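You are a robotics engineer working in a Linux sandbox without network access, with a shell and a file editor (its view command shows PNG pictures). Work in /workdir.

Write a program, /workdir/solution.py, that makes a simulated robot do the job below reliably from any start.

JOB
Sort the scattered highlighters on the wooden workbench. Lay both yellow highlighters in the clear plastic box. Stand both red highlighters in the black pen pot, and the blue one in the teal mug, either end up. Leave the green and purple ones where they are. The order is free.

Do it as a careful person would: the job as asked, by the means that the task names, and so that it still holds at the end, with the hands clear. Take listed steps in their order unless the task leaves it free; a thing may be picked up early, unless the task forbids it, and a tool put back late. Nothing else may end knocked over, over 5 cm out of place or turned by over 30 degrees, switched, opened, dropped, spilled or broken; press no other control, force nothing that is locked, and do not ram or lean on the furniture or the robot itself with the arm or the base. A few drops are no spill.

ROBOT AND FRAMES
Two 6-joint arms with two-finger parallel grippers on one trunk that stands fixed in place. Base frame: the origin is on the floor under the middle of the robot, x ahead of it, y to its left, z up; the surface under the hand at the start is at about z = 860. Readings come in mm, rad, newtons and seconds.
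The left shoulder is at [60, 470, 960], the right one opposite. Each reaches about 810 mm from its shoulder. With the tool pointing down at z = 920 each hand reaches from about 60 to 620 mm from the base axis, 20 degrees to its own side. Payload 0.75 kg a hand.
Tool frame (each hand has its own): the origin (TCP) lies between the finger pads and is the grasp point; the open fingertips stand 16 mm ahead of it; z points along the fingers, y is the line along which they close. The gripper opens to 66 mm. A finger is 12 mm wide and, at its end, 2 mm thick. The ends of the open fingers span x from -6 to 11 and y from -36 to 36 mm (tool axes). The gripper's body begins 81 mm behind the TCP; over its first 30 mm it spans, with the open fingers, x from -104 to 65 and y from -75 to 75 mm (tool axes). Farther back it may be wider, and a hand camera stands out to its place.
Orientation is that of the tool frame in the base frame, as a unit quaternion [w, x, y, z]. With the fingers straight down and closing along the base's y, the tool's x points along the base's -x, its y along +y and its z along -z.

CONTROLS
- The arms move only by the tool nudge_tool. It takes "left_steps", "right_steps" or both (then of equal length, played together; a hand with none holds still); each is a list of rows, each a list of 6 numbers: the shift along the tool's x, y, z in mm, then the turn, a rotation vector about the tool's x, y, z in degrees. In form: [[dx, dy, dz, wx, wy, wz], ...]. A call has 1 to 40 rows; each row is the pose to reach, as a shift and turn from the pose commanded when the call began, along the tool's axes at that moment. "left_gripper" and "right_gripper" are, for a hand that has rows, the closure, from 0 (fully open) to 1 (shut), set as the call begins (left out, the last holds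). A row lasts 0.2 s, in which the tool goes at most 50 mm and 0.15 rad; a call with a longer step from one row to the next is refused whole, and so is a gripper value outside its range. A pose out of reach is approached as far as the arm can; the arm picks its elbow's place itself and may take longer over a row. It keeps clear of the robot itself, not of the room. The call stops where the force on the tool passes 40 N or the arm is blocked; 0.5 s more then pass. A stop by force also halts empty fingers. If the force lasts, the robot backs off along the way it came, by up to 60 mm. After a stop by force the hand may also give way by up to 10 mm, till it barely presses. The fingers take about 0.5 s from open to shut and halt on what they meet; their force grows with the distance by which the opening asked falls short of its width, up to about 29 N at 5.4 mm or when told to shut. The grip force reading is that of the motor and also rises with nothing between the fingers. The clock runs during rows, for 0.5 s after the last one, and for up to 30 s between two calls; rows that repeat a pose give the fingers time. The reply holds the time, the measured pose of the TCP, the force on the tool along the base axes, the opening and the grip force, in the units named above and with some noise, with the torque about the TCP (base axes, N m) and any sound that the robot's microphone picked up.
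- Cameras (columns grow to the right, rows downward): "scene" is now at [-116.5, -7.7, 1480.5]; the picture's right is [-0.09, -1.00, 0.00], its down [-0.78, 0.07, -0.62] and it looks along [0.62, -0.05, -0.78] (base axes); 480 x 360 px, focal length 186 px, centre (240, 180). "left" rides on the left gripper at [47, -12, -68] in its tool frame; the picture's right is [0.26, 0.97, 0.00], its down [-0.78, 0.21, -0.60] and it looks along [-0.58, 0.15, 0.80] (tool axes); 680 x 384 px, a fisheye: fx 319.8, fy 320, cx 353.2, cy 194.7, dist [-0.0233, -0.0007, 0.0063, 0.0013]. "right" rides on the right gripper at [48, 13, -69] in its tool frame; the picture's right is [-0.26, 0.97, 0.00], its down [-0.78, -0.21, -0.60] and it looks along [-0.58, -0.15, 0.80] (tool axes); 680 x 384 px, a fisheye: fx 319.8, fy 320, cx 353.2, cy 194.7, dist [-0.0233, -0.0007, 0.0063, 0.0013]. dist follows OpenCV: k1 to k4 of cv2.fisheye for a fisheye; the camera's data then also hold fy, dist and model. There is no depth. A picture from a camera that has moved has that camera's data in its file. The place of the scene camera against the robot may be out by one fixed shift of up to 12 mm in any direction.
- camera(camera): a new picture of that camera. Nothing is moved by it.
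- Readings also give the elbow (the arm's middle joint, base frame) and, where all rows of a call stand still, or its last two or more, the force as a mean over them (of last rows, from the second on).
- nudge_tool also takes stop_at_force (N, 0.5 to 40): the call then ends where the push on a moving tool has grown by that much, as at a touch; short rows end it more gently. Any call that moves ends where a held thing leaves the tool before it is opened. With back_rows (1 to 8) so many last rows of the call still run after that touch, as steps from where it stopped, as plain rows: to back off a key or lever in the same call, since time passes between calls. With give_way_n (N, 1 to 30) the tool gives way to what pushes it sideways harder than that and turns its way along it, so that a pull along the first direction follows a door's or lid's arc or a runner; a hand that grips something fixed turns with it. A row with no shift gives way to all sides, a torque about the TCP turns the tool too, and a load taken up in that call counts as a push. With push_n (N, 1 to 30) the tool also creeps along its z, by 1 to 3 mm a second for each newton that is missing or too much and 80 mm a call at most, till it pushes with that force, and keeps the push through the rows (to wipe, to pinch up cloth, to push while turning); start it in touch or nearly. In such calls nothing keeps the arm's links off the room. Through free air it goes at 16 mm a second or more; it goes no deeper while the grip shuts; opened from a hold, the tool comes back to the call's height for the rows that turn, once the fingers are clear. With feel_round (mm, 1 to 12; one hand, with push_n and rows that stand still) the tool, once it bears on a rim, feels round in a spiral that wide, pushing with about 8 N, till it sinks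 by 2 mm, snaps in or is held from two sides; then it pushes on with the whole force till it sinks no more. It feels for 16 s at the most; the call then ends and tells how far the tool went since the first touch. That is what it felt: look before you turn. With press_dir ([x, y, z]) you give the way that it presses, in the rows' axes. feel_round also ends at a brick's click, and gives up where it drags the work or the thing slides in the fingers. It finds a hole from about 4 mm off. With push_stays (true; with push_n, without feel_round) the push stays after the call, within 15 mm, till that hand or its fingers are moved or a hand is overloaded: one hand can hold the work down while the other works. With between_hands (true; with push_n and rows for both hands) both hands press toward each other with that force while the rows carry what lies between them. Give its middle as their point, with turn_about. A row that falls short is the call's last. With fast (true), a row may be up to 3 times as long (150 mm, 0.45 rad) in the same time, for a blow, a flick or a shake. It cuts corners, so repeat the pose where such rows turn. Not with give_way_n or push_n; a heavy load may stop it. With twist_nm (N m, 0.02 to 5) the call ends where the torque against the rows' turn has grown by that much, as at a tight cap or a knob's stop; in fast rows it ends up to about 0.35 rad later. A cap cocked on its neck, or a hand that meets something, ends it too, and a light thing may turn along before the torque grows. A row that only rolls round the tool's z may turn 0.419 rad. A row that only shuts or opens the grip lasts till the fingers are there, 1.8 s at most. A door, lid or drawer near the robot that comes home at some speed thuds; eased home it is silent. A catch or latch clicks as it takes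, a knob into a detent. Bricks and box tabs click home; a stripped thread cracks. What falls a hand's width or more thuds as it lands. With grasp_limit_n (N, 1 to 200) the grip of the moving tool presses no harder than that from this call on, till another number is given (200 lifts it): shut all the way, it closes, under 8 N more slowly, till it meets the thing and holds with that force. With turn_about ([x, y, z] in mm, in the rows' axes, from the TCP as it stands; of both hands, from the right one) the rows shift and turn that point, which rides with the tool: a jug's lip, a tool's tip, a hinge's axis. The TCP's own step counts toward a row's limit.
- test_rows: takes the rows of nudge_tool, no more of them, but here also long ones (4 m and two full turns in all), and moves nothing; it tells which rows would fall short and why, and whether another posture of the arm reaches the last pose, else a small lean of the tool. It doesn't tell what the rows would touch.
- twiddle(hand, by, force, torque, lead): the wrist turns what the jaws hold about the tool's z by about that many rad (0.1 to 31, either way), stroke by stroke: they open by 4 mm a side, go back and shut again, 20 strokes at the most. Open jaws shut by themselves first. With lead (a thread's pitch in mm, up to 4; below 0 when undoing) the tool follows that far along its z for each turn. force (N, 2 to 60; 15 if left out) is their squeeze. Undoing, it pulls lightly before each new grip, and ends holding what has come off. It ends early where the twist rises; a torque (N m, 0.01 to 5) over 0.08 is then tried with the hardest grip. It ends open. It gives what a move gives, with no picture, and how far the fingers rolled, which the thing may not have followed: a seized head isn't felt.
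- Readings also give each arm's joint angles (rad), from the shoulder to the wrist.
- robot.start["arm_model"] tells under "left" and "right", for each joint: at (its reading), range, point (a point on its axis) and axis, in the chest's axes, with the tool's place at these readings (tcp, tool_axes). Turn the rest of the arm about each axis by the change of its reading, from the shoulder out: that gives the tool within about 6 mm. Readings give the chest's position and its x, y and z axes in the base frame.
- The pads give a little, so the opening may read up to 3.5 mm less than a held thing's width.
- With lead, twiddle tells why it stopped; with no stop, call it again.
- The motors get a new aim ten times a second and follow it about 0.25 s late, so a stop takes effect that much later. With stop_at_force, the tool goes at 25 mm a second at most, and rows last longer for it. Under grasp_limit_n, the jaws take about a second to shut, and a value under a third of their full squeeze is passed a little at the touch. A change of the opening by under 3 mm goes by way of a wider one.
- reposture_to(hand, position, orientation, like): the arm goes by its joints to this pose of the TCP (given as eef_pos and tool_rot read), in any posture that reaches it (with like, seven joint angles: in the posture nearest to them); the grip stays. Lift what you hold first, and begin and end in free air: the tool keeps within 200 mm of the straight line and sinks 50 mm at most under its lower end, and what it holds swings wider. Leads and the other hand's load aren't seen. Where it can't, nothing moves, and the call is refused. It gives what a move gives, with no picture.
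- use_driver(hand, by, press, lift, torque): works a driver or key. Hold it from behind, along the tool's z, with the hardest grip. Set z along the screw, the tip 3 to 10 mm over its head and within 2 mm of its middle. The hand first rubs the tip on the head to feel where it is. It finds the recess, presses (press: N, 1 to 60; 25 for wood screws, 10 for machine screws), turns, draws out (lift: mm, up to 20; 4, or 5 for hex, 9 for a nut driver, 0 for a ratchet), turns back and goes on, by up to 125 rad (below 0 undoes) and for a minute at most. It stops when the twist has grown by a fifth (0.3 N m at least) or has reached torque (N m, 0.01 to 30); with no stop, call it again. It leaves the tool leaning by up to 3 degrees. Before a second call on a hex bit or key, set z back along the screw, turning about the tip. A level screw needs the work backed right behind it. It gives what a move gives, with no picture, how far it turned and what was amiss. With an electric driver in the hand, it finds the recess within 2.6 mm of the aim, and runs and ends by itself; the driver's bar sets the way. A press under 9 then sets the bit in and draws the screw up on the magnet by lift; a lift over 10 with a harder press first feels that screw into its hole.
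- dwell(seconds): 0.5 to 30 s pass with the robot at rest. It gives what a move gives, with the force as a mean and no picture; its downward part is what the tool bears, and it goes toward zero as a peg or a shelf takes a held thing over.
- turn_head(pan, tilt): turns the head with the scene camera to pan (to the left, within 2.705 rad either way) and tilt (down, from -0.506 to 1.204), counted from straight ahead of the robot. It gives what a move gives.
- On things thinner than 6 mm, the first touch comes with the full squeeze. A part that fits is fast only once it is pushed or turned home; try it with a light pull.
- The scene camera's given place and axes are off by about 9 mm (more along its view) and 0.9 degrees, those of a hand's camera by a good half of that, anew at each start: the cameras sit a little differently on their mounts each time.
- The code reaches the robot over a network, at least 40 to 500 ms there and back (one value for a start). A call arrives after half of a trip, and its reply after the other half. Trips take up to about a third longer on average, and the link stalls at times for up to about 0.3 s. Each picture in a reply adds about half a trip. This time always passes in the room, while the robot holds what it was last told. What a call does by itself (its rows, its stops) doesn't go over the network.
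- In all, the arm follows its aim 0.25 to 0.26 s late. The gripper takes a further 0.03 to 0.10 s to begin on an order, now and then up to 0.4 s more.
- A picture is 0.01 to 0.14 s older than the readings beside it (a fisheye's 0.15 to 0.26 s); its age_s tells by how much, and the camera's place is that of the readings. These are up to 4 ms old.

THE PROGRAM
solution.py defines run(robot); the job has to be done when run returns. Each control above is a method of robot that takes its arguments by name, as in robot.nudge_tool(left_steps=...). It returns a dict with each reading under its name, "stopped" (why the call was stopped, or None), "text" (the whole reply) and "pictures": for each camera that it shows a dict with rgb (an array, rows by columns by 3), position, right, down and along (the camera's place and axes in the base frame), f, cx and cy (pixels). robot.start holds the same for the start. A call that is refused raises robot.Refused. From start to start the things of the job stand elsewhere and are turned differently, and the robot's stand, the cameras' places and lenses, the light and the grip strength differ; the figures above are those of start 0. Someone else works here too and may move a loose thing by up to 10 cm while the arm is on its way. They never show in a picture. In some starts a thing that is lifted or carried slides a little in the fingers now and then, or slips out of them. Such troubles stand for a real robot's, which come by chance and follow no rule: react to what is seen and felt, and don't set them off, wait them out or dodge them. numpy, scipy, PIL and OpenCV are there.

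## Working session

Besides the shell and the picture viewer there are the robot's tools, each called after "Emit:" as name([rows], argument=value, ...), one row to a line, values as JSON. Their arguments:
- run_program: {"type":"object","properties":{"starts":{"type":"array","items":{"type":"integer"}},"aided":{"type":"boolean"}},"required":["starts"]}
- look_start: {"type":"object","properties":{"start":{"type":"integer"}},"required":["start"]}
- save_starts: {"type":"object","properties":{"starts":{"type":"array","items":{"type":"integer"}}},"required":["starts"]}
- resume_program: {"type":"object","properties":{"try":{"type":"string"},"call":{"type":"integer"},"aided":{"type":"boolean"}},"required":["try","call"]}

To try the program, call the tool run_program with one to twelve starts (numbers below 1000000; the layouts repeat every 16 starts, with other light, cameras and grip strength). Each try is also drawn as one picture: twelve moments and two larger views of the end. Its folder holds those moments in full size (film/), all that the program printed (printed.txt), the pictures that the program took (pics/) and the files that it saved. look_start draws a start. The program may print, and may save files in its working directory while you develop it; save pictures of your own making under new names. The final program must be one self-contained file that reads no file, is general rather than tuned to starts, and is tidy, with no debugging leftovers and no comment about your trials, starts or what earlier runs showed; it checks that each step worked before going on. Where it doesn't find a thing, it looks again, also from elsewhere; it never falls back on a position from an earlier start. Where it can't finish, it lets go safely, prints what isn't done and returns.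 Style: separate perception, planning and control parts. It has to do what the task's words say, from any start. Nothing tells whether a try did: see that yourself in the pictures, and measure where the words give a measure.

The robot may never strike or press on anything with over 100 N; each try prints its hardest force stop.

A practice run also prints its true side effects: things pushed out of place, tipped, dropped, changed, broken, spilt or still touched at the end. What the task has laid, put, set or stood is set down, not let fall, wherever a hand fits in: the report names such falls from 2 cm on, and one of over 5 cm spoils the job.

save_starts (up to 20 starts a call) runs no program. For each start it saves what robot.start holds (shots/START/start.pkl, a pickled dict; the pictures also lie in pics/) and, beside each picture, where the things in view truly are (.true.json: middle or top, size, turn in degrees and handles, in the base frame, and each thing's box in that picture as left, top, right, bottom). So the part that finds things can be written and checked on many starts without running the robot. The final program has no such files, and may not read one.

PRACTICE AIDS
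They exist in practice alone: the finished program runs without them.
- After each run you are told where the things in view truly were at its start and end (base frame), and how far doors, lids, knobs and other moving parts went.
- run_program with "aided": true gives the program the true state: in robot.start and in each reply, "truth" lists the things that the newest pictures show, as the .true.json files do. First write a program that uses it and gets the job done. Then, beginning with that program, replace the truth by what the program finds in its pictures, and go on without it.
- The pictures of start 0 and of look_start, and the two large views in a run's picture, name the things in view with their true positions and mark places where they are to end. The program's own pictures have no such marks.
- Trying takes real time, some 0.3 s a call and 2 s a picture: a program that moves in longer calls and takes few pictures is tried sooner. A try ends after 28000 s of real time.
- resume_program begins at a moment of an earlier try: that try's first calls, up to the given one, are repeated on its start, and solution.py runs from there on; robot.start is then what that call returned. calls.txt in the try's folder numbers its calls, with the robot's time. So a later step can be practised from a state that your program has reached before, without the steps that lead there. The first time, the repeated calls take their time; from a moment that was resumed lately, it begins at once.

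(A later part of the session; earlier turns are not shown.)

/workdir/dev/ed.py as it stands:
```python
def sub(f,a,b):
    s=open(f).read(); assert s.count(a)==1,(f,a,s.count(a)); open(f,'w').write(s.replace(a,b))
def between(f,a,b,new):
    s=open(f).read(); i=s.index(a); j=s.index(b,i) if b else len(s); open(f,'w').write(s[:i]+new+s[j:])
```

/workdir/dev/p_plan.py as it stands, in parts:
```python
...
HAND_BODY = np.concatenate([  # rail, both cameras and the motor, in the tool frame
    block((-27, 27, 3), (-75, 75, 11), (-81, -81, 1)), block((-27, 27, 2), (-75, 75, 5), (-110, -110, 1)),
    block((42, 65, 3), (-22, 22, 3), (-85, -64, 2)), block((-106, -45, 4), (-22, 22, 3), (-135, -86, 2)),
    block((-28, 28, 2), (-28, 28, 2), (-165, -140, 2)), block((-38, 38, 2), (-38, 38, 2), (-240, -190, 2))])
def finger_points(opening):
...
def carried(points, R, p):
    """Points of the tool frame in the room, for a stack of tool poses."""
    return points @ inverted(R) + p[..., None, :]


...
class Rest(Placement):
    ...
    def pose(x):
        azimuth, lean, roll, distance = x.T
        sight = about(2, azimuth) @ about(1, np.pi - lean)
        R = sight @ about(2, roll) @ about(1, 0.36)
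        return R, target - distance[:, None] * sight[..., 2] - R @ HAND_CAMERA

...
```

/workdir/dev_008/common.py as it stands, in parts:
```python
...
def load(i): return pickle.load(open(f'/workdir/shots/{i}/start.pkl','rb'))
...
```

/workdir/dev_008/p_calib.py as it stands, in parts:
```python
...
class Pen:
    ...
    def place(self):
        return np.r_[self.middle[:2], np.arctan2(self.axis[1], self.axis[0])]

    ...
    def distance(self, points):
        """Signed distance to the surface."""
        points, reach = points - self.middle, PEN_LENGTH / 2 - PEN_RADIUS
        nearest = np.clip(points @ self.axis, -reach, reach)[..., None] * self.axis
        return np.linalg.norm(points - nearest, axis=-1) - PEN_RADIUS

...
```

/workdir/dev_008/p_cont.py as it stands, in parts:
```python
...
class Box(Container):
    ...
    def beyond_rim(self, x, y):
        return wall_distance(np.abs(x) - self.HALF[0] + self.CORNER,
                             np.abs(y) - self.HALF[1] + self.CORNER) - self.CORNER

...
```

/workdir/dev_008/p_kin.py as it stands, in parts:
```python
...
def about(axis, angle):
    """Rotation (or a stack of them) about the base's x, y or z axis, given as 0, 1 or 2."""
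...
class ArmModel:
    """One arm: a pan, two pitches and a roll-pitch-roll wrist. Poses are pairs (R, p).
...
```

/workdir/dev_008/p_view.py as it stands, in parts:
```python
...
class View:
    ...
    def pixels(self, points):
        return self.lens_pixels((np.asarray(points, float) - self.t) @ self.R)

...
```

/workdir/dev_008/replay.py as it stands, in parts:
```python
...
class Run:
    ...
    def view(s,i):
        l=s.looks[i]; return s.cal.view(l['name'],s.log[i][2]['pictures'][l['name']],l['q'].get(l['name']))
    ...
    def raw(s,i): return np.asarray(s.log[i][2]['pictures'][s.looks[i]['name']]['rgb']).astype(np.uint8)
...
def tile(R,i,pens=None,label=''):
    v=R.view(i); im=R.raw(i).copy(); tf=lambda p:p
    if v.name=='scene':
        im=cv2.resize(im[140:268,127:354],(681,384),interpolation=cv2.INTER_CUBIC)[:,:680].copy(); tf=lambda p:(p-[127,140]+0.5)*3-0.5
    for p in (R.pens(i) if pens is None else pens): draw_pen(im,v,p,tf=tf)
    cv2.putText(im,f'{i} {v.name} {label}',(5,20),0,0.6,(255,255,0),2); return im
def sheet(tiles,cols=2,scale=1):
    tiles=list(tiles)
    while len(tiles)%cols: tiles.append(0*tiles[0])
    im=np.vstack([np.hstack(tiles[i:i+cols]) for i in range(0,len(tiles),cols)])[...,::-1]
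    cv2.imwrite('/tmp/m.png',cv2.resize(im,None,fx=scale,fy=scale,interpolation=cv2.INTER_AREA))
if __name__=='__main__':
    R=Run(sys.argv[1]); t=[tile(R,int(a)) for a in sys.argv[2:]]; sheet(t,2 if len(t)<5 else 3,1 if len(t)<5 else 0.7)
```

```bash
cd /workdir/runs; awk '/^plan blue/{n++} n==1&&!/pic/{print}' 015_start18/notes.txt | grep -v "touch\|plastic box\|pen pot" | cut -c1-200; echo; grep -B14 -A3 "TROUBLE" 015_start21/notes.txt | cut -c1-200
```

```text
plan blue [426.93, -224.27, -1.74] right 0.15 [[-0.58, 0.36, 0.16, 45.69, -0.0]]
    mug True 0.53 0.53 2.92 0.52
  pen 0.53 [-1.91, 0.23, 0.0] 3.92
    mug True 0.57 0.57 1.41 0.52
  pen 0.54 [-0.91, -1.19, 0.0] 1.56
    eased 0.2 -6.1
  grip [2.49, -0.13, 2.7] 11.2 [44.3, -2.61, 20.2] [-0.99, 0.0, -0.17] [[45.12, 0.0, 17.18]]
place Stand 0.14 [[1.0, -9.14, -3.68, 0.0, 0.0, 3.0]]
    mug True 0.55 0.55 2.5 0.52
  held 11.2 0.69 [5.26, 0.0, 0.83] [-0.01, 0.0, 0.03] 5.96
  sight True
    mug True 0.47 0.47 2.69 0.52
  held 11.2 0.63 [4.25, 0.0, 0.14] [-0.0, 0.0, 0.01] 4.53
    eased 3.67 -4.6
    back 6.75 0.0
  down [2.74, 0.53, 11.72]
    mug False 0.46 0.47 8.5 0.52
    in mug blue 0.79
contents mug [('blue', [709.0, -248.0, 933.0], [-0.32, -0.23, 0.92])]
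    mug False 0.44 0.47 10.4 0.52
    MOVED mug [722.5, -224.0, 0.0]
    patch yellow [309.19, -72.95, 1.62] 1.0
    patch red [349.6, 128.02, 1.46] 1.0
    mug False 0.48 0.48 1.0 0.52
    in mug blue 0.23
contents mug []
    mug False 0.46 0.46 1.41 0.52
    patch yellow [310.84, -73.06, 1.66] 1.0
    patch red [351.89, 125.9, 1.5] 1.0
    patch blue [838.01, -301.78, 2.5] 0.42
plan yellow [308.38, -72.21, 1.67] right 1.95 [[0.42, 0.1, 0.04, 29.14, 0.0]]
    mug True 0.42 0.42 4.27 0.52
  pen 0.61 [-0.0, -0.0, 0.0] 0.0
    mug True 0.46 0.46 1.0 0.52
  pen 0.61 [0.0, 0.0, 0.0] 0.0
    eased 0.1 -6.2
  grip [0.79, 1.3, 1.3] 11.7 [27.79, -0.88, 11.83] [1.0, 0.0, 0.05] [[29.12, 0.0, 10.43]]
place Lay 1.35 [[0.41, 0.02, 9.07, -0.24, 0.24, 1.11, -0.09, 0.5]]
    mug True 0.17 0.18 9.01 0.52
  held 11.7 0.56 [-1.64, 0.0, 0.54] [-0.0, 0.0, 0.03] 3.19
  sight True
    mug True 0.11 0.14 108.41 0.52
  held 11.7 0.51 [-8.23, 0.0, -3.23] [-0.0, 0.0, 0.0] 8.89
  down [0.0, 0.29, 1.07]
    mug False 0.46 0.46 1.41 0.52
    mug False 0.48 0.48 0.0 0.52
    patch red [352.15, 128.8, 1.48] 1.0
    patch blue [873.72, -327.76, 2.49] 0.42
plan red [353.18, 128.51, -1.65] left 0.46 [[-0.87, 0.38, 0.26, 46.83, 0.0]]
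    mug True 0.49 0.49 2.12 0.52
  pen 0.61 [0.0, -0.0, 0.0] 0.0
    mug True 0.48 0.48 4.3 0.52
  pen 0.61 [0.04, -0.06, 0.0] 0.08
    eased 1.76 -1.0
    back -0.2 3.5
  grip [0.2, 0.44, -1.21] 11.2 [45.49, -0.19, 20.63] [-0.97, -0.0, -0.24] [[45.23, 0.0, 22.75]]
place Stand 0.43 [[-1.89, -11.59, -9.16, 0.02, -0.01, 3.0]]
    mug True 0.48 0.49 7.81 0.52
  held 11.2 0.71 [-3.57, 0.0, 3.61] [0.0, 0.0, -0.0] 5.19
  sight True
    mug True 0.49 0.49 2.12 0.52
  held 11.2 0.69 [0.48, 0.0, 2.07] [-0.0, 0.0, 0.01] 2.93
    eased 0.1 -4.7
  down [2.21, -0.17, 12.75]
    mug False 0.49 0.49 1.0 0.52
    mug False 0.46 0.46 1.41 0.52
    patch blue [873.6, -327.62, 2.49] 0.42

  pic 121 scene
    plastic box False 0.72 0.72 1.8 0.75
    pen pot False 0.66 0.66 1.0 0.72
    mug False 0.55 0.55 1.8 0.51
    patch yellow [307.71, -11.6, 1.68] 1.0
    patch red [347.98, 189.31, 1.51] 1.0
    patch blue [428.54, -161.09, 1.41] 0.83
plan blue [429.01, -161.04, 1.43] right 0.14 [[0.37, 0.74, 0.13, 46.1, 0.0]]
  pic 123 scene
    plastic box True 0.72 0.72 1.8 0.75
    pen pot True 0.66 0.66 1.0 0.72
    mug True 0.4 0.4 5.1 0.51
  pic 124 right
  pen 0.29 [-1.08, 0.65, 0.0] 3.1
TROUBLE the blue highlighter is no longer where it was [65.6, 37.8]
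  pic 125 right
  pic 126 scene
  pic 129 scene
```

```bash
cd /workdir/runs; grep -n -B4 "^  pen" 015_start18/notes.txt | grep -E "pic.*(left|right)|  pen [0-9]" | head -8; grep -B1 -E "held" 015_start22/notes.txt | head -20; awk '/^place Stand/{p=1} p&&/touch|eased|back|down|place/{print} /down/{p=0}' 015_start18/notes.txt; grep -h "  down" 015*/notes.txt | awk '{printf "%s ",$4}'; cd ../dev; python replay.py 015_start21 124 125
```

```text
49-  pic 49 right
50:  pen 0.71 [-0.0, -0.0, 0.0] 0.0
55-  pic 52 right
56:  pen 0.71 [0.0, -0.0, 0.0] 0.0
111-  pic 90 left
112:  pen 0.61 [-0.05, 0.37, 0.0] 0.42
117-  pic 93 left
118:  pen 0.54 [-0.51, 0.69, 0.0] 0.97
  pic 63 right
  held 11.6 0.67 [1.93, 0.0, -1.69] [0.0, 0.0, -0.01] 3.26
--
  pic 66 right
  held 11.6 0.6 [-1.91, 0.0, -4.61] [0.0, 0.0, -0.01] 5.59
--
  pic 105 left
  held 15.1 0.71 [-0.37, 0.0, 0.17] [-0.0, 0.0, 0.01] 0.88
--
  pic 108 left
  held 15.1 0.69 [1.52, 0.0, 0.53] [-0.01, 0.0, 0.03] 3.17
--
  pic 139 right
  held 14.6 0.56 [1.25, 0.0, -4.54] [-0.0, 0.0, 0.01] 5.39
--
  pic 142 right
  held 14.6 0.55 [0.7, 0.0, -4.32] [-0.0, 0.0, 0.02] 5.59
--
  pic 173 right
  held 15.1 0.35 [-6.85, 0.0, 5.73] [-0.0, 0.0, -0.02] 9.98
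place Stand 1.8 [[-1.45, 9.8, -0.0, 0.11, 0.0, 3.37]]
    touch [0.53, -1.07, 0.59] 1003.1 6.3
    touch [0.01, -1.35, -0.2] 998.62 5.1
    touch [-0.24, -1.06, 2.32] 997.44 3.4
    touch [-1.51, -0.73, -0.42] 991.01 5.8
    touch [-0.62, -1.31, 3.32] 991.04 3.6
    eased -0.62 -4.3
  down [0.18, -1.24, 2.7]
place Stand 0.14 [[1.0, -9.14, -3.68, 0.0, 0.0, 3.0]]
    touch [0.18, 1.3, 0.01] 1003.28 1.3
    touch [0.67, 0.46, 1.57] 1001.34 4.9
    touch [0.02, 0.34, 0.63] 996.9 5.2
    touch [0.69, 0.43, 1.72] 994.49 5.3
    touch [0.85, 0.31, 4.97] 994.25 6.3
    eased 3.67 -4.6
    back 6.75 0.0
  down [2.74, 0.53, 11.72]
place Stand 0.43 [[-1.89, -11.59, -9.16, 0.02, -0.01, 3.0]]
    touch [1.59, -0.15, -2.75] 1000.6 1.4
    touch [1.73, -0.13, 1.54] 1001.19 -0.2
    eased 0.1 -4.7
  down [2.21, -0.17, 12.75]
23.91] 0.1] 0.97] 9.17] -1.43] 9.11] -0.54] 1.13] 0.81] -0.55] 0.1] 2.7] 11.72] 1.07] 12.75] 6.3] -0.72] 2.38] 1.21] 0.82] 1.39] -0.37] 5.39] 15.69] 0.09] 4.62] 0.08] 1.29] -0.52] 1.67] -0.05] -1.67] -0.27] 1.73] 0.53] 12.6] 1.13] 4.97] 0.5] -0.9] 
```

View /tmp/m.png

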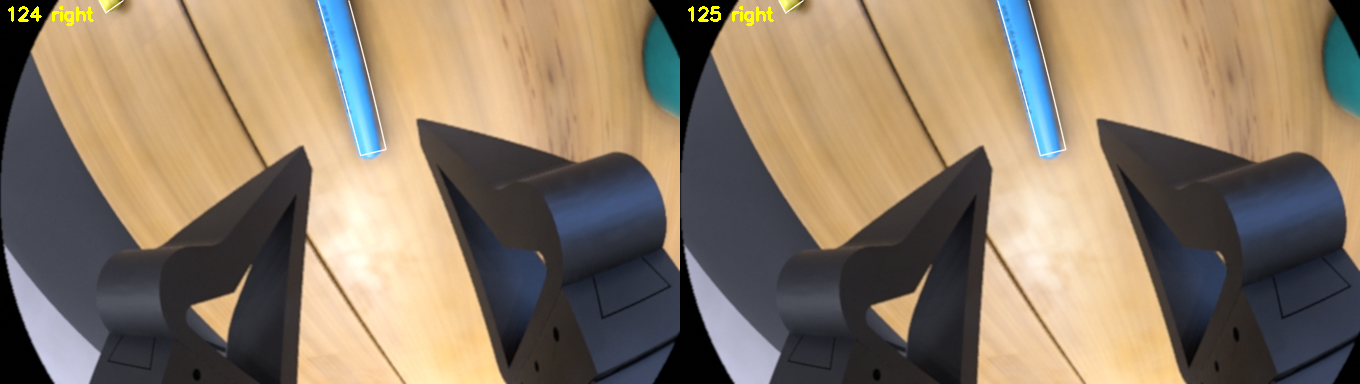

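```bash
cd /workdir/runs; for f in 015*/notes.txt; do awk -v f=$f '/^place/{p=1;s=substr(f,10,2)" "$2} p&&/touch/{gsub(/[\[\],]/,"");s=s sprintf(" %5.1f/%2.0f",$4,$6)} p&&/eased|back/{s=s" "$1" "$2} /down/{p=0;print s" -> "$4}' $f; done
```

```text
16 Lay  10.2/16  13.3/11 eased -0.22 -> 23.91]
16 Stand  -0.1/ 5   0.3/ 4  -0.6/ 5   0.0/ 6   0.1/ 5 -> 0.1]
16 Stand  -0.1/ 4  -0.1/ 4  -0.4/ 5  -0.5/ 4   1.0/ 6 -> 0.97]
16 Lay  -3.1/-2  -1.7/ 5   1.9/ 3 eased -0.16 -> 9.17]
16 Stand  -1.9/ 4  -1.0/ 4  -0.4/ 5  -0.5/ 5  -1.4/ 5 -> -1.43]
17 Lay   0.4/-4   1.0/-3   1.7/-2   5.0/ 1 eased 2.89 back 0.36 -> 9.11]
17 Stand  -0.5/ 1  -0.2/ 5  -0.1/ 5  -0.2/ 5  -0.5/ 5 -> -0.54]
17 Stand  -0.8/ 4   0.8/ 6   1.9/ 2   0.4/ 6   1.1/ 4 -> 1.13]
17 Lay  -0.1/-3  -0.7/ 0   0.3/-4  -0.1/-3   0.8/ 3 -> 0.81]
17 Stand  -1.8/ 5  -1.5/ 5  -1.1/ 5  -0.7/ 6  -0.6/ 5 -> -0.55]
18 Lay   0.2/-3  -1.3/-2  -0.9/-3   0.3/-1   0.1/-3 -> 0.1]
18 Stand   0.6/ 6  -0.2/ 5   2.3/ 3  -0.4/ 6   3.3/ 4 eased -0.62 -> 2.7]
18 Stand   0.0/ 1   1.6/ 5   0.6/ 5   1.7/ 5   5.0/ 6 eased 3.67 back 6.75 -> 11.72]
18 Lay   0.4/-3   0.2/-4   0.3/-3   0.1/-3   1.1/-3 -> 1.07]
18 Stand  -2.8/ 1   1.5/-0 eased 0.1 -> 12.75]
19 Lay  -1.9/ 3  -0.6/-3   3.0/ 5 eased 2.97 back -3.97 -> 6.3]
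19 Stand  -0.1/ 5   1.5/ 3  -0.1/ 6   0.8/ 3  -0.7/ 6 -> -0.72]
19 Stand  -0.4/ 2   0.7/ 4  -0.3/ 4   1.0/ 4   2.4/ 3 -> 2.38]
19 Lay   2.1/-3   0.9/-1   0.1/-3   0.4/-3   1.2/ 4 -> 1.21]
19 Stand  -0.1/ 6  -1.1/ 5   0.4/ 5  -2.0/ 2   0.7/ 3 eased 0.1 -> 0.82]
20 Lay   0.9/-4   0.6/-2   0.6/-2   1.2/-3   1.4/ 1 -> 1.39]
20 Stand   0.0/ 6  -0.5/ 5  -0.8/ 2   0.3/ 5  -0.4/ 5 -> -0.37]
20 Stand  -0.3/ 5   0.7/ 5   0.9/ 5   1.6/ 5   5.1/ 6 eased 0.3 -> 5.39]
20 Lay   0.7/ 2 eased 2.1 back 0.72 -> 15.69]
20 Stand  -1.1/ 4  -0.7/ 5   0.1/ 2   1.8/ 4   0.1/ 6 -> 0.09]
21 Lay  -0.4/-3  -0.6/-3  -0.3/-0   2.1/-0   5.0/ 1 eased 2.62 back -0.43 -> 4.62]
21 Stand  -0.3/ 4  -0.8/ 5   0.3/ 5   0.4/ 4   0.1/ 5 -> 0.08]
21 Lay   4.2/ 5   0.5/ 2  -0.6/-3  -0.6/-3   1.3/-2 -> 1.29]
21 Stand  -0.2/ 5   0.1/ 6   0.2/ 5   0.4/ 6  -0.5/ 5 -> -0.52]
21 Stand  -1.5/ 4   0.7/ 2  -0.8/ 4   0.4/ 5   1.7/ 6 -> 1.67]
22 Lay  -0.8/-1  -1.1/-3  -1.4/ 0  -2.0/-1  -0.1/-2 -> -0.05]
22 Stand  -1.1/ 5  -2.4/ 6  -1.1/ 4  -2.0/ 3  -1.7/ 5 -> -1.67]
22 Stand   0.1/ 4   0.5/ 5  -0.2/ 6  -0.3/ 4  -0.3/ 4 -> -0.27]
22 Lay  -0.3/-3  -0.4/-2   0.5/-3  -0.7/-3   1.7/ 4 -> 1.73]
22 Stand  -1.6/ 3   0.4/ 4  -0.5/ 4   0.4/ 5   0.5/ 6 -> 0.53]
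8/ Lay  -2.1/13   1.6/ 2 eased -0.19 -> 12.6]
8/ Stand  -1.4/ 4   0.2/ 6  -0.3/ 6   0.3/ 6   1.1/ 6 -> 1.13]
8/ Stand   0.1/ 5  -0.4/ 4  -1.7/ 5   1.4/ 7 eased 0.11 -> 4.97]
8/ Lay  -1.8/ 4  -0.3/-3  -0.3/-1   1.3/-0   0.5/-1 -> 0.5]
8/ Stand  -3.0/ 3  -2.6/ 5  -0.7/ 5   0.5/ 5  -0.9/ 4 -> -0.9]
```

```bash
cd /workdir/runs; awk '/^plan yellow/{p=1} p&&!/pen pot|mug |patch|touch|plastic box True/{print} /^contents/{p=0}' 015_start16/notes.txt | cut -c1-180; grep -h -A1 "eased" 015*/notes.txt | grep -B1 back | paste - - - | cut -c1-60
```

```text
plan yellow [427.49, -7.81, 1.64] right 13.52 [[0.27, 0.61, 0.35, 30.72, 0.02]]
  pic 48 scene
  pic 49 right
  pen 0.71 [-0.0, 0.0, 0.0] 0.0
  pic 51 scene
  pic 52 right
  pen 0.61 [-0.0, -0.0, 0.0] 0.0
    eased 0.1 -2.4
  grip [1.32, -1.73, 0.37] 11.6 [30.47, -1.27, 22.51] [0.94, -0.0, 0.34] [[28.89, 0.0, 21.54]]
place Lay 11.75 [[0.14, 2.33, 37.0, 0.13, 0.6, 3.87, 0.16, 0.11]]
  pic 63 scene
  pic 64 right
  held 11.6 0.56 [-2.49, 0.0, 1.13] [-0.03, 0.0, 0.06] 7.21
TROUBLE the yellow highlighter has slid in the fingers [66.0, 11.6]
  pic 65 right
  pic 66 scene
place Lay 13.74 [[0.64, 2.24, 35.07, 0.17, 0.51, 4.82, 0.18, 0.1]]
  pic 72 scene
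  pic 73 right
  held 11.6 0.59 [-2.37, 0.0, -3.71] [0.04, 0.0, -0.11] 11.71
TROUBLE the yellow highlighter has slid in the fingers [66.0, 11.6]
  pic 74 right
  pic 75 scene
place Lay 12.53 [[0.1, -2.19, 33.58, 0.07, 0.6, 3.2, 0.09, 0.19]]
  pic 78 scene
  pic 79 right
  held 11.6 0.66 [2.72, 0.0, 0.34] [-0.02, 0.0, 0.05] 4.97
  sight False
  pic 81 scene
    plastic box False 0.79 0.79 0.0 0.79
place Lay 11.92 [[0.35, -1.44, 33.26, 0.07, 0.6, 3.65, 0.17, 0.2]]
  pic 85 scene
  pic 86 right
  held 11.6 0.53 [1.57, 0.0, -1.33] [-0.0, 0.0, 0.0] 2.12
  sight True
  pic 88 scene
  pic 89 right
  held 11.6 0.6 [1.45, 0.0, 0.48] [-0.0, 0.0, 0.01] 1.64
    eased -0.22 6.3
  down [3.23, -4.47, 23.91]
  pic 94 right
  pic 95 scene
  pic 101 right
  pic 103 scene
    plastic box False 0.76 0.75 2.12 0.79
    in plastic box purple 0.95
    in plastic box yellow 1.0
contents plastic box [('purple', [593.0, -18.0, 874.0], [-0.98, 0.18, 0.0]), ('yellow', [593.0, 36.0, 874.0], [1.0, 0.09, 0.0])]
plan yellow [355.31, -18.36, 1.67] right 11.57 [[0.51, 0.64, 0.36, 26.82, -0.02]]
  pic 175 scene
  pic 176 right
  pen 0.71 [0.0, -0.0, 0.0] 0.0
  pic 178 scene
  pic 179 right
  pen 0.71 [-0.81, -1.66, 0.0] 1.88
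    eased 1.47 -5.0
  grip [1.16, 1.71, 1.9] 11.5 [22.93, -1.4, 21.91] [0.93, 0.0, 0.36] [[25.06, 0.0, 20.73]]
place Lay 9.13 [[0.61, -0.0, 15.61, 0.09, 0.5, 1.91, 0.17, 0.16]]
  pic 190 scene
  pic 191 right
  held 11.5 0.47 [-1.24, 0.0, -1.82] [0.01, 0.0, -0.03] 3.93
  sight True
  pic 193 scene
  pic 194 right
  held 11.5 0.51 [0.34, 0.0, -1.83] [0.01, 0.0, -0.03] 3.94
    eased -0.16 1.1
  down [0.6, -3.26, 9.17]
  pic 200 right
  pic 201 scene
  pic 207 right
  pic 209 scene
    plastic box False 0.71 0.72 5.53 0.79
    in plastic box purple 0.93
    in plastic box yellow 0.78
    in plastic box yellow 0.68
contents plastic box [('purple', [595.0, -24.0, 874.0], [-0.99, 0.15, 0.0]), ('yellow', [590.0, 5.0, 874.0], [-1.0, 0.0, 0.0]), ('yellow', [589.0, 20.0, 874.0], [1.0, 0.09, 0.0])]
    eased 4.43 -5.1	    back 0.18 5.0	--
    eased 2.89 -6.2	    back 0.36 5.3	--
    eased 3.67 -4.6	    back 6.75 0.0	--
    eased 1.76 -1.0	    back -0.2 3.5	--
    eased 2.97 -4.2	    back -3.97 4.9	--
    eased 1.81 -4.9	    back 0.2 9.0	--
    eased 2.1 -5.2	    back 0.72 1.3	--
    eased 2.62 2.0	    back -0.43 2.7	--
    eased 2.89 -1.9	    back 1.91 1.4	--
    eased 2.0 -2.9	    back 1.49 0.6	
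```

```bash
cd /workdir/dev; python - <<'E'
from replay import *
R=Run('015_start16')
sheet([tile(R,i) for i in (63,64,94,95)],2)
E
```

```text
(no output)
```

View /tmp/m.png

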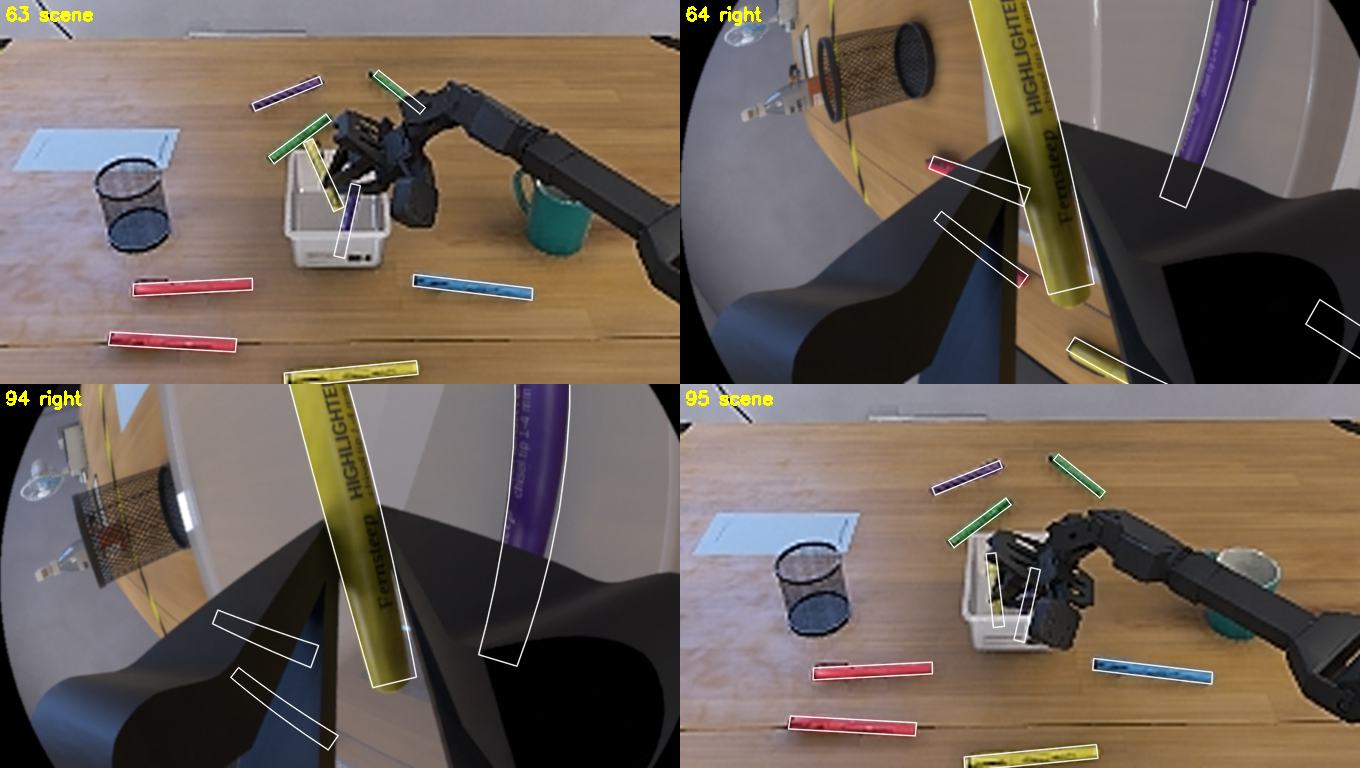

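```bash
cd /workdir/dev; cat > t_hand.py <<'E'
from replay import *
from p_plan import *
def ht(R,i,side,opening=12,z=7,w=48):
    v=R.view(i); im=R.raw(i); q=R.looks[i]['q'][side]; Rr,p=R.models[side].pose(q)
    c=v.pixels(p+Rr@[0,0,-70]).round().astype(int); o=c-w
    im=cv2.resize(im[o[1]:o[1]+2*w,o[0]:o[0]+2*w],None,fx=z,fy=z,interpolation=cv2.INTER_CUBIC); im=(255*(im/255.)**0.6).astype(np.uint8)
    for P,col in ((HAND_BODY,(255,0,0)),(finger_points(opening),(0,255,0))):
        for u in (v.pixels(carried(P,Rr,p))-o+0.5)*z-0.5: cv2.circle(im,u.round().astype(int).tolist(),2,col,-1)
    cv2.putText(im,str(i),(5,20),0,0.6,(255,255,0),2); return im
if __name__=='__main__':
    R=Run(sys.argv[1]); sheet([ht(R,int(a),sys.argv[2]) for a in sys.argv[3:]],2)
E
python t_hand.py 015_start16 right 63 95 48 201
```

```text
(no output)
```

View /tmp/m.png

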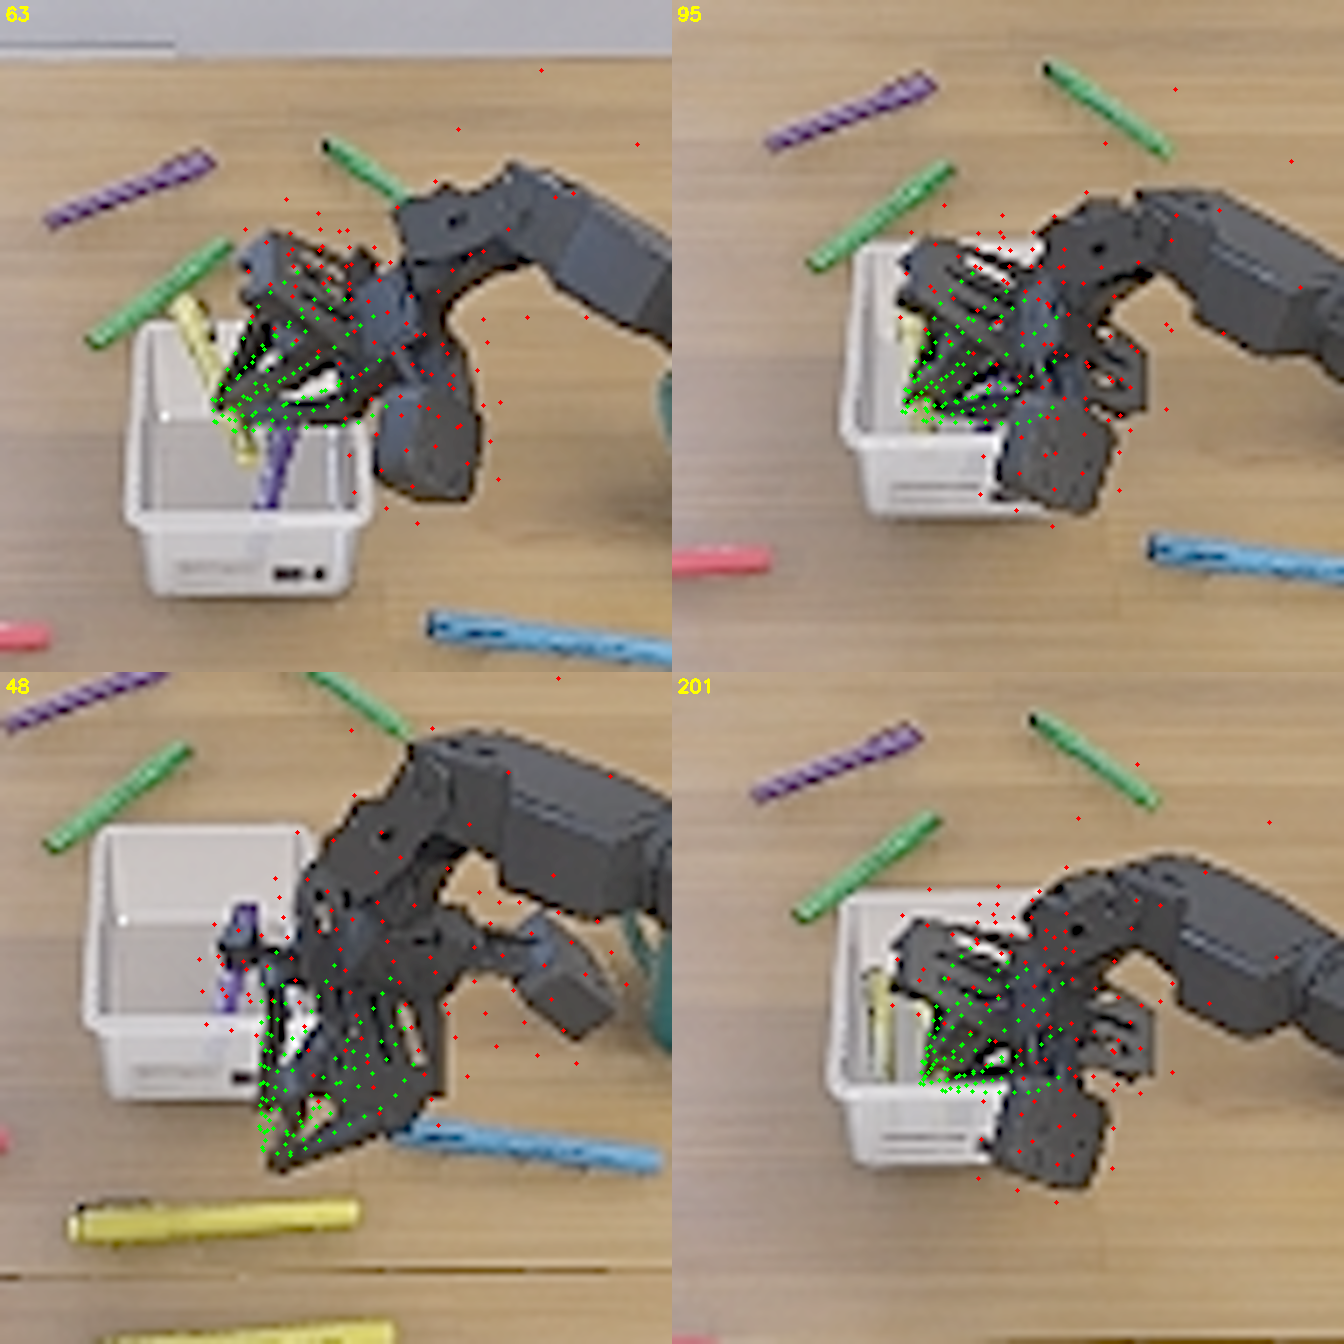

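```bash
cd /workdir/dev; cat > t_stall.py <<'E'
from replay import *
from p_plan import *
import re
np.set_printoptions(precision=0,suppress=True,linewidth=200)
for run in sys.argv[1:]:
    o=pickle.load(open(f'/workdir/runs/{run}/looks.pkl','rb')); s=int(run.split('start')[1])
    import common as C
    start=pickle.load(open(f'/workdir/runs/{run}/log.pkl','rb'))[0]
    L=open(f'/workdir/runs/{run}/notes.txt').read().split('\n')
    for n,l in enumerate(L):
        if l.startswith('place'): kind=l
        if l.startswith('  down') and 'Lay' in kind:
            i=int(L[n+1].split()[1]); k=o['looks'][i]; side=k['name']; M=ArmModel(start,side); M.error=o['errors'][side]
            R,p=M.pose(k['q'][side]); B=Box(); B.place=k['places'][0]
            rim=np.array([[x,y] for x in np.linspace(-87,87,175) for y in np.linspace(-66,66,133)]); ob=B.beyond_rim(*rim.T); rim=rim[(ob<0)&(ob>-7)]
            rim=B.foot+np.c_[rim,np.full(len(rim),66)]@about(2,B.place[2]).T; T=(rim-p)@R
            out=[]
            for nm,P in (('fing',finger_points(12)),('body',HAND_BODY)):
                d=B.distance(carried(P,R,p)); out.append(f'{nm} {d.min():.0f} at {P[d.argmin()]}')
            c=T[np.abs(T[:,0])<30]; c=c[np.abs(c[:,1]).argmin()]
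            print(run[4:],side[0],l.split()[-1],kind.split(',')[4],*out,'rim by finger',c,'lowest tip',round(carried(finger_points(12),R,p)[:,2].min()-864,1))
E
python t_stall.py $(cd ../runs; ls -d 015*)
```

```text
start16 r 23.91]  0.6 fing 12 at [-29.  29. -62.] body 8 at [-27.  60. -81.] rim by finger [ 29. -40.  17.] lowest tip 25.4
start16 r 9.17]  0.5 fing 6 at [-29.  29. -72.] body 7 at [-27.  45. -81.] rim by finger [-29.  36. -73.] lowest tip 9.8
start17 r 9.11]  0.4 fing 8 at [-29.  29. -52.] body 8 at [-27.  75. -81.] rim by finger [-29. -44. -22.] lowest tip 8.9
start17 r 0.81]  0.26 fing 11 at [-29.  29. -62.] body 10 at [-27.  60. -81.] rim by finger [-30. -57. -38.] lowest tip 1.7
start18 r 0.1]  0.29 fing 14 at [-25. -29. -43.] body 9 at [-27.  75. -81.] rim by finger [-29. -41. -36.] lowest tip 1.3
start18 r 1.07]  0.24 fing 13 at [-29.  29. -52.] body 18 at [-27.  75. -81.] rim by finger [-30. -49. -34.] lowest tip 1.7
start19 l 6.3]  0.19 fing 9 at [-25. -29. -43.] body 8 at [-65.   0. -86.] rim by finger [-30. -40. -53.] lowest tip 5.7
start19 l 1.21]  -0.23 fing 4 at [ 29.  -6. -52.] body 3 at [ 42.  22. -64.] rim by finger [-30. -35. -27.] lowest tip 1.5
start20 r 1.39]  0.27 fing 8 at [-29.  29. -62.] body 8 at [-27.  75. -81.] rim by finger [-30. -39. -40.] lowest tip 1.9
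start20 l 15.69]  -0.49 fing 6 at [-29. -29. -72.] body 8 at [-27. -45. -81.] rim by finger [-30. -35. -71.] lowest tip 17.5
start21 l 4.62]  -0.35 fing 6 at [-29.  -6. -62.] body 5 at [-27. -60. -81.] rim by finger [ 30.  50. -12.] lowest tip 4.3
start21 l 1.29]  -0.29 fing 5 at [-29.  29. -52.] body 7 at [-27. -45. -81.] rim by finger [-29. -44. -74.] lowest tip 1.6
start22 r -0.05]  0.31 fing 13 at [-7. -8. 16.] body 8 at [-27.  75. -81.] rim by finger [-30. -41. -35.] lowest tip 1.5
start22 r 1.73]  0.4 fing 9 at [-7. -8. 16.] body 9 at [-27.  75. -81.] rim by finger [-30. -38. -22.] lowest tip 8.1
start8 l 12.6]  0.43 fing 9 at [-29.  29. -62.] body 5 at [-27.  75. -81.] rim by finger [-30. -45. -22.] lowest tip 12.2
start8 l 0.5]  0.29 fing 9 at [-29.  29. -72.] body 8 at [-27.  60. -81.] rim by finger [ 30.  42. -50.] lowest tip 0.5
```

```bash
cd /workdir/dev; python - <<'E'
from ed import *
between('t_stall.py','            out=[]',None,'''            out=[]
            for nm,lo,hi in (('rail',[-27,-75,-110],[27,75,-81]),('cam',[42,-22,-85],[65,22,-64]),('cam2',[-106,-22,-135],[-45,22,-86]),('fing',[-29,-29,-72],[29,29,-50])):
                e=np.maximum(np.array(lo)-T,T-np.array(hi)); d=np.linalg.norm(np.maximum(e,0),axis=1)+np.minimum(e.max(1),0)
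                out.append(f'{nm} {d.min():3.0f} {str(T[d.argmin()]):18s}')
            print(run[9:].ljust(2),side[0],l.split()[-1].ljust(6),*out)
''')
E
python t_stall.py $(cd ../runs; ls -d 015*)
```

```text
16 r 23.91] rail   6 [-29.  54. -75.]   cam  36 [ 36.  56. -55.]   cam2  24 [-46.  37. -67.]   fing  13 [-42.  31. -61.]  
16 r 9.17]  rail   6 [-29.  40. -75.]   cam  24 [ 36.  41. -51.]   cam2  16 [-40.  29. -73.]   fing   6 [-34.  31. -72.]  
17 r 9.11]  rail   7 [-28.  70. -74.]   cam  43 [ 42.  65. -62.]   cam2  29 [-42.  33. -60.]   fing   8 [-37.  30. -57.]  
17 r 0.81]  rail  10 [-29.  64. -72.]   cam  39 [ 38.  59. -50.]   cam2  21 [-45.  27. -66.]   fing  11 [-40.  30. -65.]  
18 r 0.1]   rail   9 [-28.  77. -72.]   cam  39 [ 70.  59. -53.]   cam2  26 [-56.  29. -61.]   fing  18 [-33. -40. -37.]  
18 r 1.07]  rail  18 [-28.  76. -63.]   cam  29 [ 70.  48. -52.]   cam2  34 [-48.  30. -53.]   fing  13 [-42.  32. -53.]  
19 l 6.3]   rail  11 [-36.  80. -77.]   cam  54 [ 14. -50. -27.]   cam2   8 [-56.  22. -78.]   fing  10 [-32. -39. -54.]  
19 l 1.21]  rail   9 [ 30.  77. -73.]   cam   4 [ 38.  22. -62.]   cam2  62 [-29. -35. -27.]   fing   4 [ 33. -23. -50.]  
20 r 1.39]  rail   8 [-29.  77. -73.]   cam  47 [ 30. -45. -24.]   cam2  24 [-43.  27. -62.]   fing   9 [-38.  31. -62.]  
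20 l 15.69] rail   8 [-29. -40. -74.]   cam  34 [ 30. -51. -52.]   cam2  14 [-45. -30. -75.]   fing   6 [-31. -35. -71.]  
21 l 4.62]  rail   3 [-28. -55. -78.]   cam  43 [ 31. -62. -56.]   cam2  14 [-42. -28. -73.]   fing   5 [-34.  25. -49.]  
21 l 1.29]  rail   6 [-29. -49. -76.]   cam  35 [ 32. -53. -50.]   cam2  14 [-40. -26. -73.]   fing   6 [-35.  29. -53.]  
22 r -0.05] rail   8 [-28.  78. -73.]   cam  37 [ 70.  58. -56.]   cam2  27 [-49.  30. -60.]   fing  15 [-44.  33. -60.]  
22 r 1.73]  rail   9 [-23.  78. -73.]   cam  33 [ 71.  55. -64.]   cam2  35 [-53.  36. -54.]   fing  25 [-53.  34. -53.]  
8  l 12.6]  rail   4 [-26.  72. -77.]   cam  36 [ 48.  54. -48.]   cam2  25 [-44.  30. -62.]   fing  10 [-39.  32. -62.]  
8  l 0.5]   rail   7 [-29.  58. -74.]   cam  25 [ 39.  40. -47.]   cam2  18 [-44.  26. -69.]   fing   9 [-38.  32. -69.]  
```

```bash
cd /workdir/dev; cat > x_push.py <<'E'
import pickle,sys,numpy as np
from scipy.spatial.transform import Rotation as Ro
run=sys.argv[1]; a,b=int(sys.argv[2]),int(sys.argv[3])
start,log=pickle.load(open(f'/workdir/runs/{run}/log.pkl','rb'))
calls=[]
for i in range(a,b):
    n,k,r=log[i]
    if n!='nudge_tool': continue
    key=[x for x in k if x.endswith('steps')][0]; rows=np.array(k[key]); print(i,len(rows),{x:k[x] for x in k if x!=key})
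    R0,p0=np.eye(3),np.zeros(3); step=4 if len(rows)>5 else 9
    for j in range(0,len(rows),step):
        part=rows[j:j+step]; R=Ro.from_rotvec(np.radians(part[:,3:])).as_matrix()
        new=np.c_[(part[:,:3]-p0)@R0,np.degrees(Ro.from_matrix(R0.T@R).as_rotvec())]; R0,p0=R[-1],part[-1,:3]
        calls.append((i,{**k,key:new.tolist()}))
open('/workdir/solution.py','w').write(f'''CALLS={calls!r}
def run(robot):
    for i,k in CALLS:
        r=robot.nudge_tool(**k); s=[x for x in k if x.endswith('steps')][0][:-6]
        t=robot.camera(camera=s)['truth']
        print(i,r[s+'_eef_pos'],r[s+'_ft_force'],r[s+'_gripper_width'],[(x['centre'],x['yaw']) for x in t if 'box' in x['name']])
''')
E
grep -A22 -m1 "^place Lay" ../runs/015_start22/notes.txt | grep -E "pic|down"; python x_push.py 015_start22 67 77
```

```text
  pic 62 scene
  pic 63 right
  pic 65 scene
  pic 66 right
  down [-1.11, -0.11, -0.05]
  pic 73 right
  pic 74 scene
  pic 80 right
67 13 {}
68 2 {}
69 3 {}
70 3 {}
71 3 {}
72 3 {}
75 4 {'right_gripper': 0.6818181818181819}
76 13 {}
```

Emit:
resume_program(try="015_start22", call=67, aided=true)

```text
start 22: the program ran to its end; ended at 193 s after 28 calls; force stops 0; side effects: none; picture: runs/016_start22/film.png
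truly, at the start (base frame, mm): highlighter middle [376.0, -66.0, 867.0], turned 5.0 degrees; plastic box middle [525.0, -40.0, 893.0], turned -86.0 degrees; highlighter middle [303.0, -76.0, 867.0], turned 5.0 degrees; highlighter middle [344.0, 124.0, 867.0], turned -5.0 degrees; pen pot middle [542.0, 139.0, 909.0], turned 5.0 degrees; highlighter middle [425.0, 114.0, 867.0], turned 5.0 degrees; highlighter middle [420.0, -226.0, 867.0], turned -10.0 degrees; mug middle [536.0, -285.0, 907.0], turned 136.0 degrees; highlighter cap middle [347.0, 180.0, 870.0], turned -5.0 degrees; highlighter cap middle [427.0, -171.0, 870.0], turned -10.0 degrees; highlighter cap middle [296.0, -21.0, 870.0], turned 5.0 degrees; highlighter cap middle [373.0, -10.0, 870.0], turned 5.0 degrees; highlighter cap middle [423.0, 170.0, 870.0], turned 5.0 degrees; highlighter middle [518.0, -54.0, 871.0], turned -99.0 degrees; highlighter cap middle [574.0, -60.0, 874.0], turned -99.0 degrees
truly, at the end (base frame, mm): highlighter middle [517.0, -15.0, 871.0], turned -96.0 degrees; plastic box middle [524.0, -43.0, 893.0], turned -86.0 degrees; highlighter middle [303.0, -76.0, 867.0], turned 5.0 degrees; highlighter middle [344.0, 124.0, 867.0], turned -5.0 degrees; pen pot middle [542.0, 139.0, 909.0], turned 5.0 degrees; highlighter middle [425.0, 114.0, 867.0], turned 5.0 degrees; highlighter middle [420.0, -226.0, 867.0], turned -10.0 degrees; mug middle [536.0, -285.0, 907.0], turned 136.0 degrees; highlighter middle [518.0, -47.0, 871.0], turned 86.0 degrees; highlighter cap middle [572.0, -22.0, 874.0], turned -96.0 degrees; highlighter cap middle [574.0, -51.0, 871.0], turned 86.0 degrees; highlighter cap middle [427.0, -171.0, 870.0], turned -10.0 degrees; highlighter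 cap middle [296.0, -21.0, 870.0], turned 5.0 degrees; highlighter middle [727.0, 4.0, 867.0], turned -128.0 degrees; highlighter cap middle [423.0, 170.0, 870.0], turned 5.0 degrees; highlighter cap middle [347.0, 180.0, 870.0], turned -5.0 degrees
67 [503.1, -28.1, 926.5] [-18.2, -14.7, -1.9] 11.6 [([525.0, -40.0, 893.0], -86.0)]
67 [504.8, -25.8, 914.7] [-18.4, -16.0, -1.3] 11.6 [([525.0, -40.0, 893.0], -86.0)]
67 [504.8, -22.5, 903.6] [-20.3, -18.3, -2.3] 11.6 [([526.0, -40.0, 893.0], -86.0)]
67 [504.9, -22.1, 903.8] [-18.5, -16.8, -2.2] 11.6 [([526.0, -40.0, 893.0], -86.0)]
68 [504.0, -22.4, 899.0] [-20.5, -17.9, -1.6] 11.6 [([526.0, -40.0, 893.0], -86.0)]
69 [502.7, -21.1, 895.9] [-21.0, -19.0, -3.3] 11.6 [([526.0, -40.0, 893.0], -86.0)]
70 [502.9, -19.6, 891.2] [-22.0, -20.8, -2.6] 11.6 [([526.0, -40.0, 893.0], -86.0)]
71 [502.8, -19.9, 888.2] [-20.9, -19.8, -3.2] 11.6 [([526.0, -40.0, 893.0], -86.0)]
72 [503.1, -19.7, 885.0] [-21.9, -21.2, -2.9] 11.6 [([526.0, -40.0, 893.0], -86.0)]
75 [503.2, -19.9, 886.1] [4.2, 3.0, 2.6] 20.6 [([526.0, -42.0, 893.0], -86.0)]
76 [502.5, -24.7, 904.5] [21.7, 19.2, 0.0] 20.6 [([524.0, -43.0, 893.0], -86.0)]
76 [504.7, -32.3, 931.5] [19.4, 15.7, -1.1] 20.6 [([524.0, -43.0, 893.0], -86.0)]
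76 [506.2, -38.0, 955.7] [18.5, 12.3, -1.7] 20.6 [([524.0, -43.0, 893.0], -86.0)]
76 [506.4, -38.4, 956.0] [16.9, 12.2, -2.5] 20.6 [([524.0, -43.0, 893.0], -86.0)]
```

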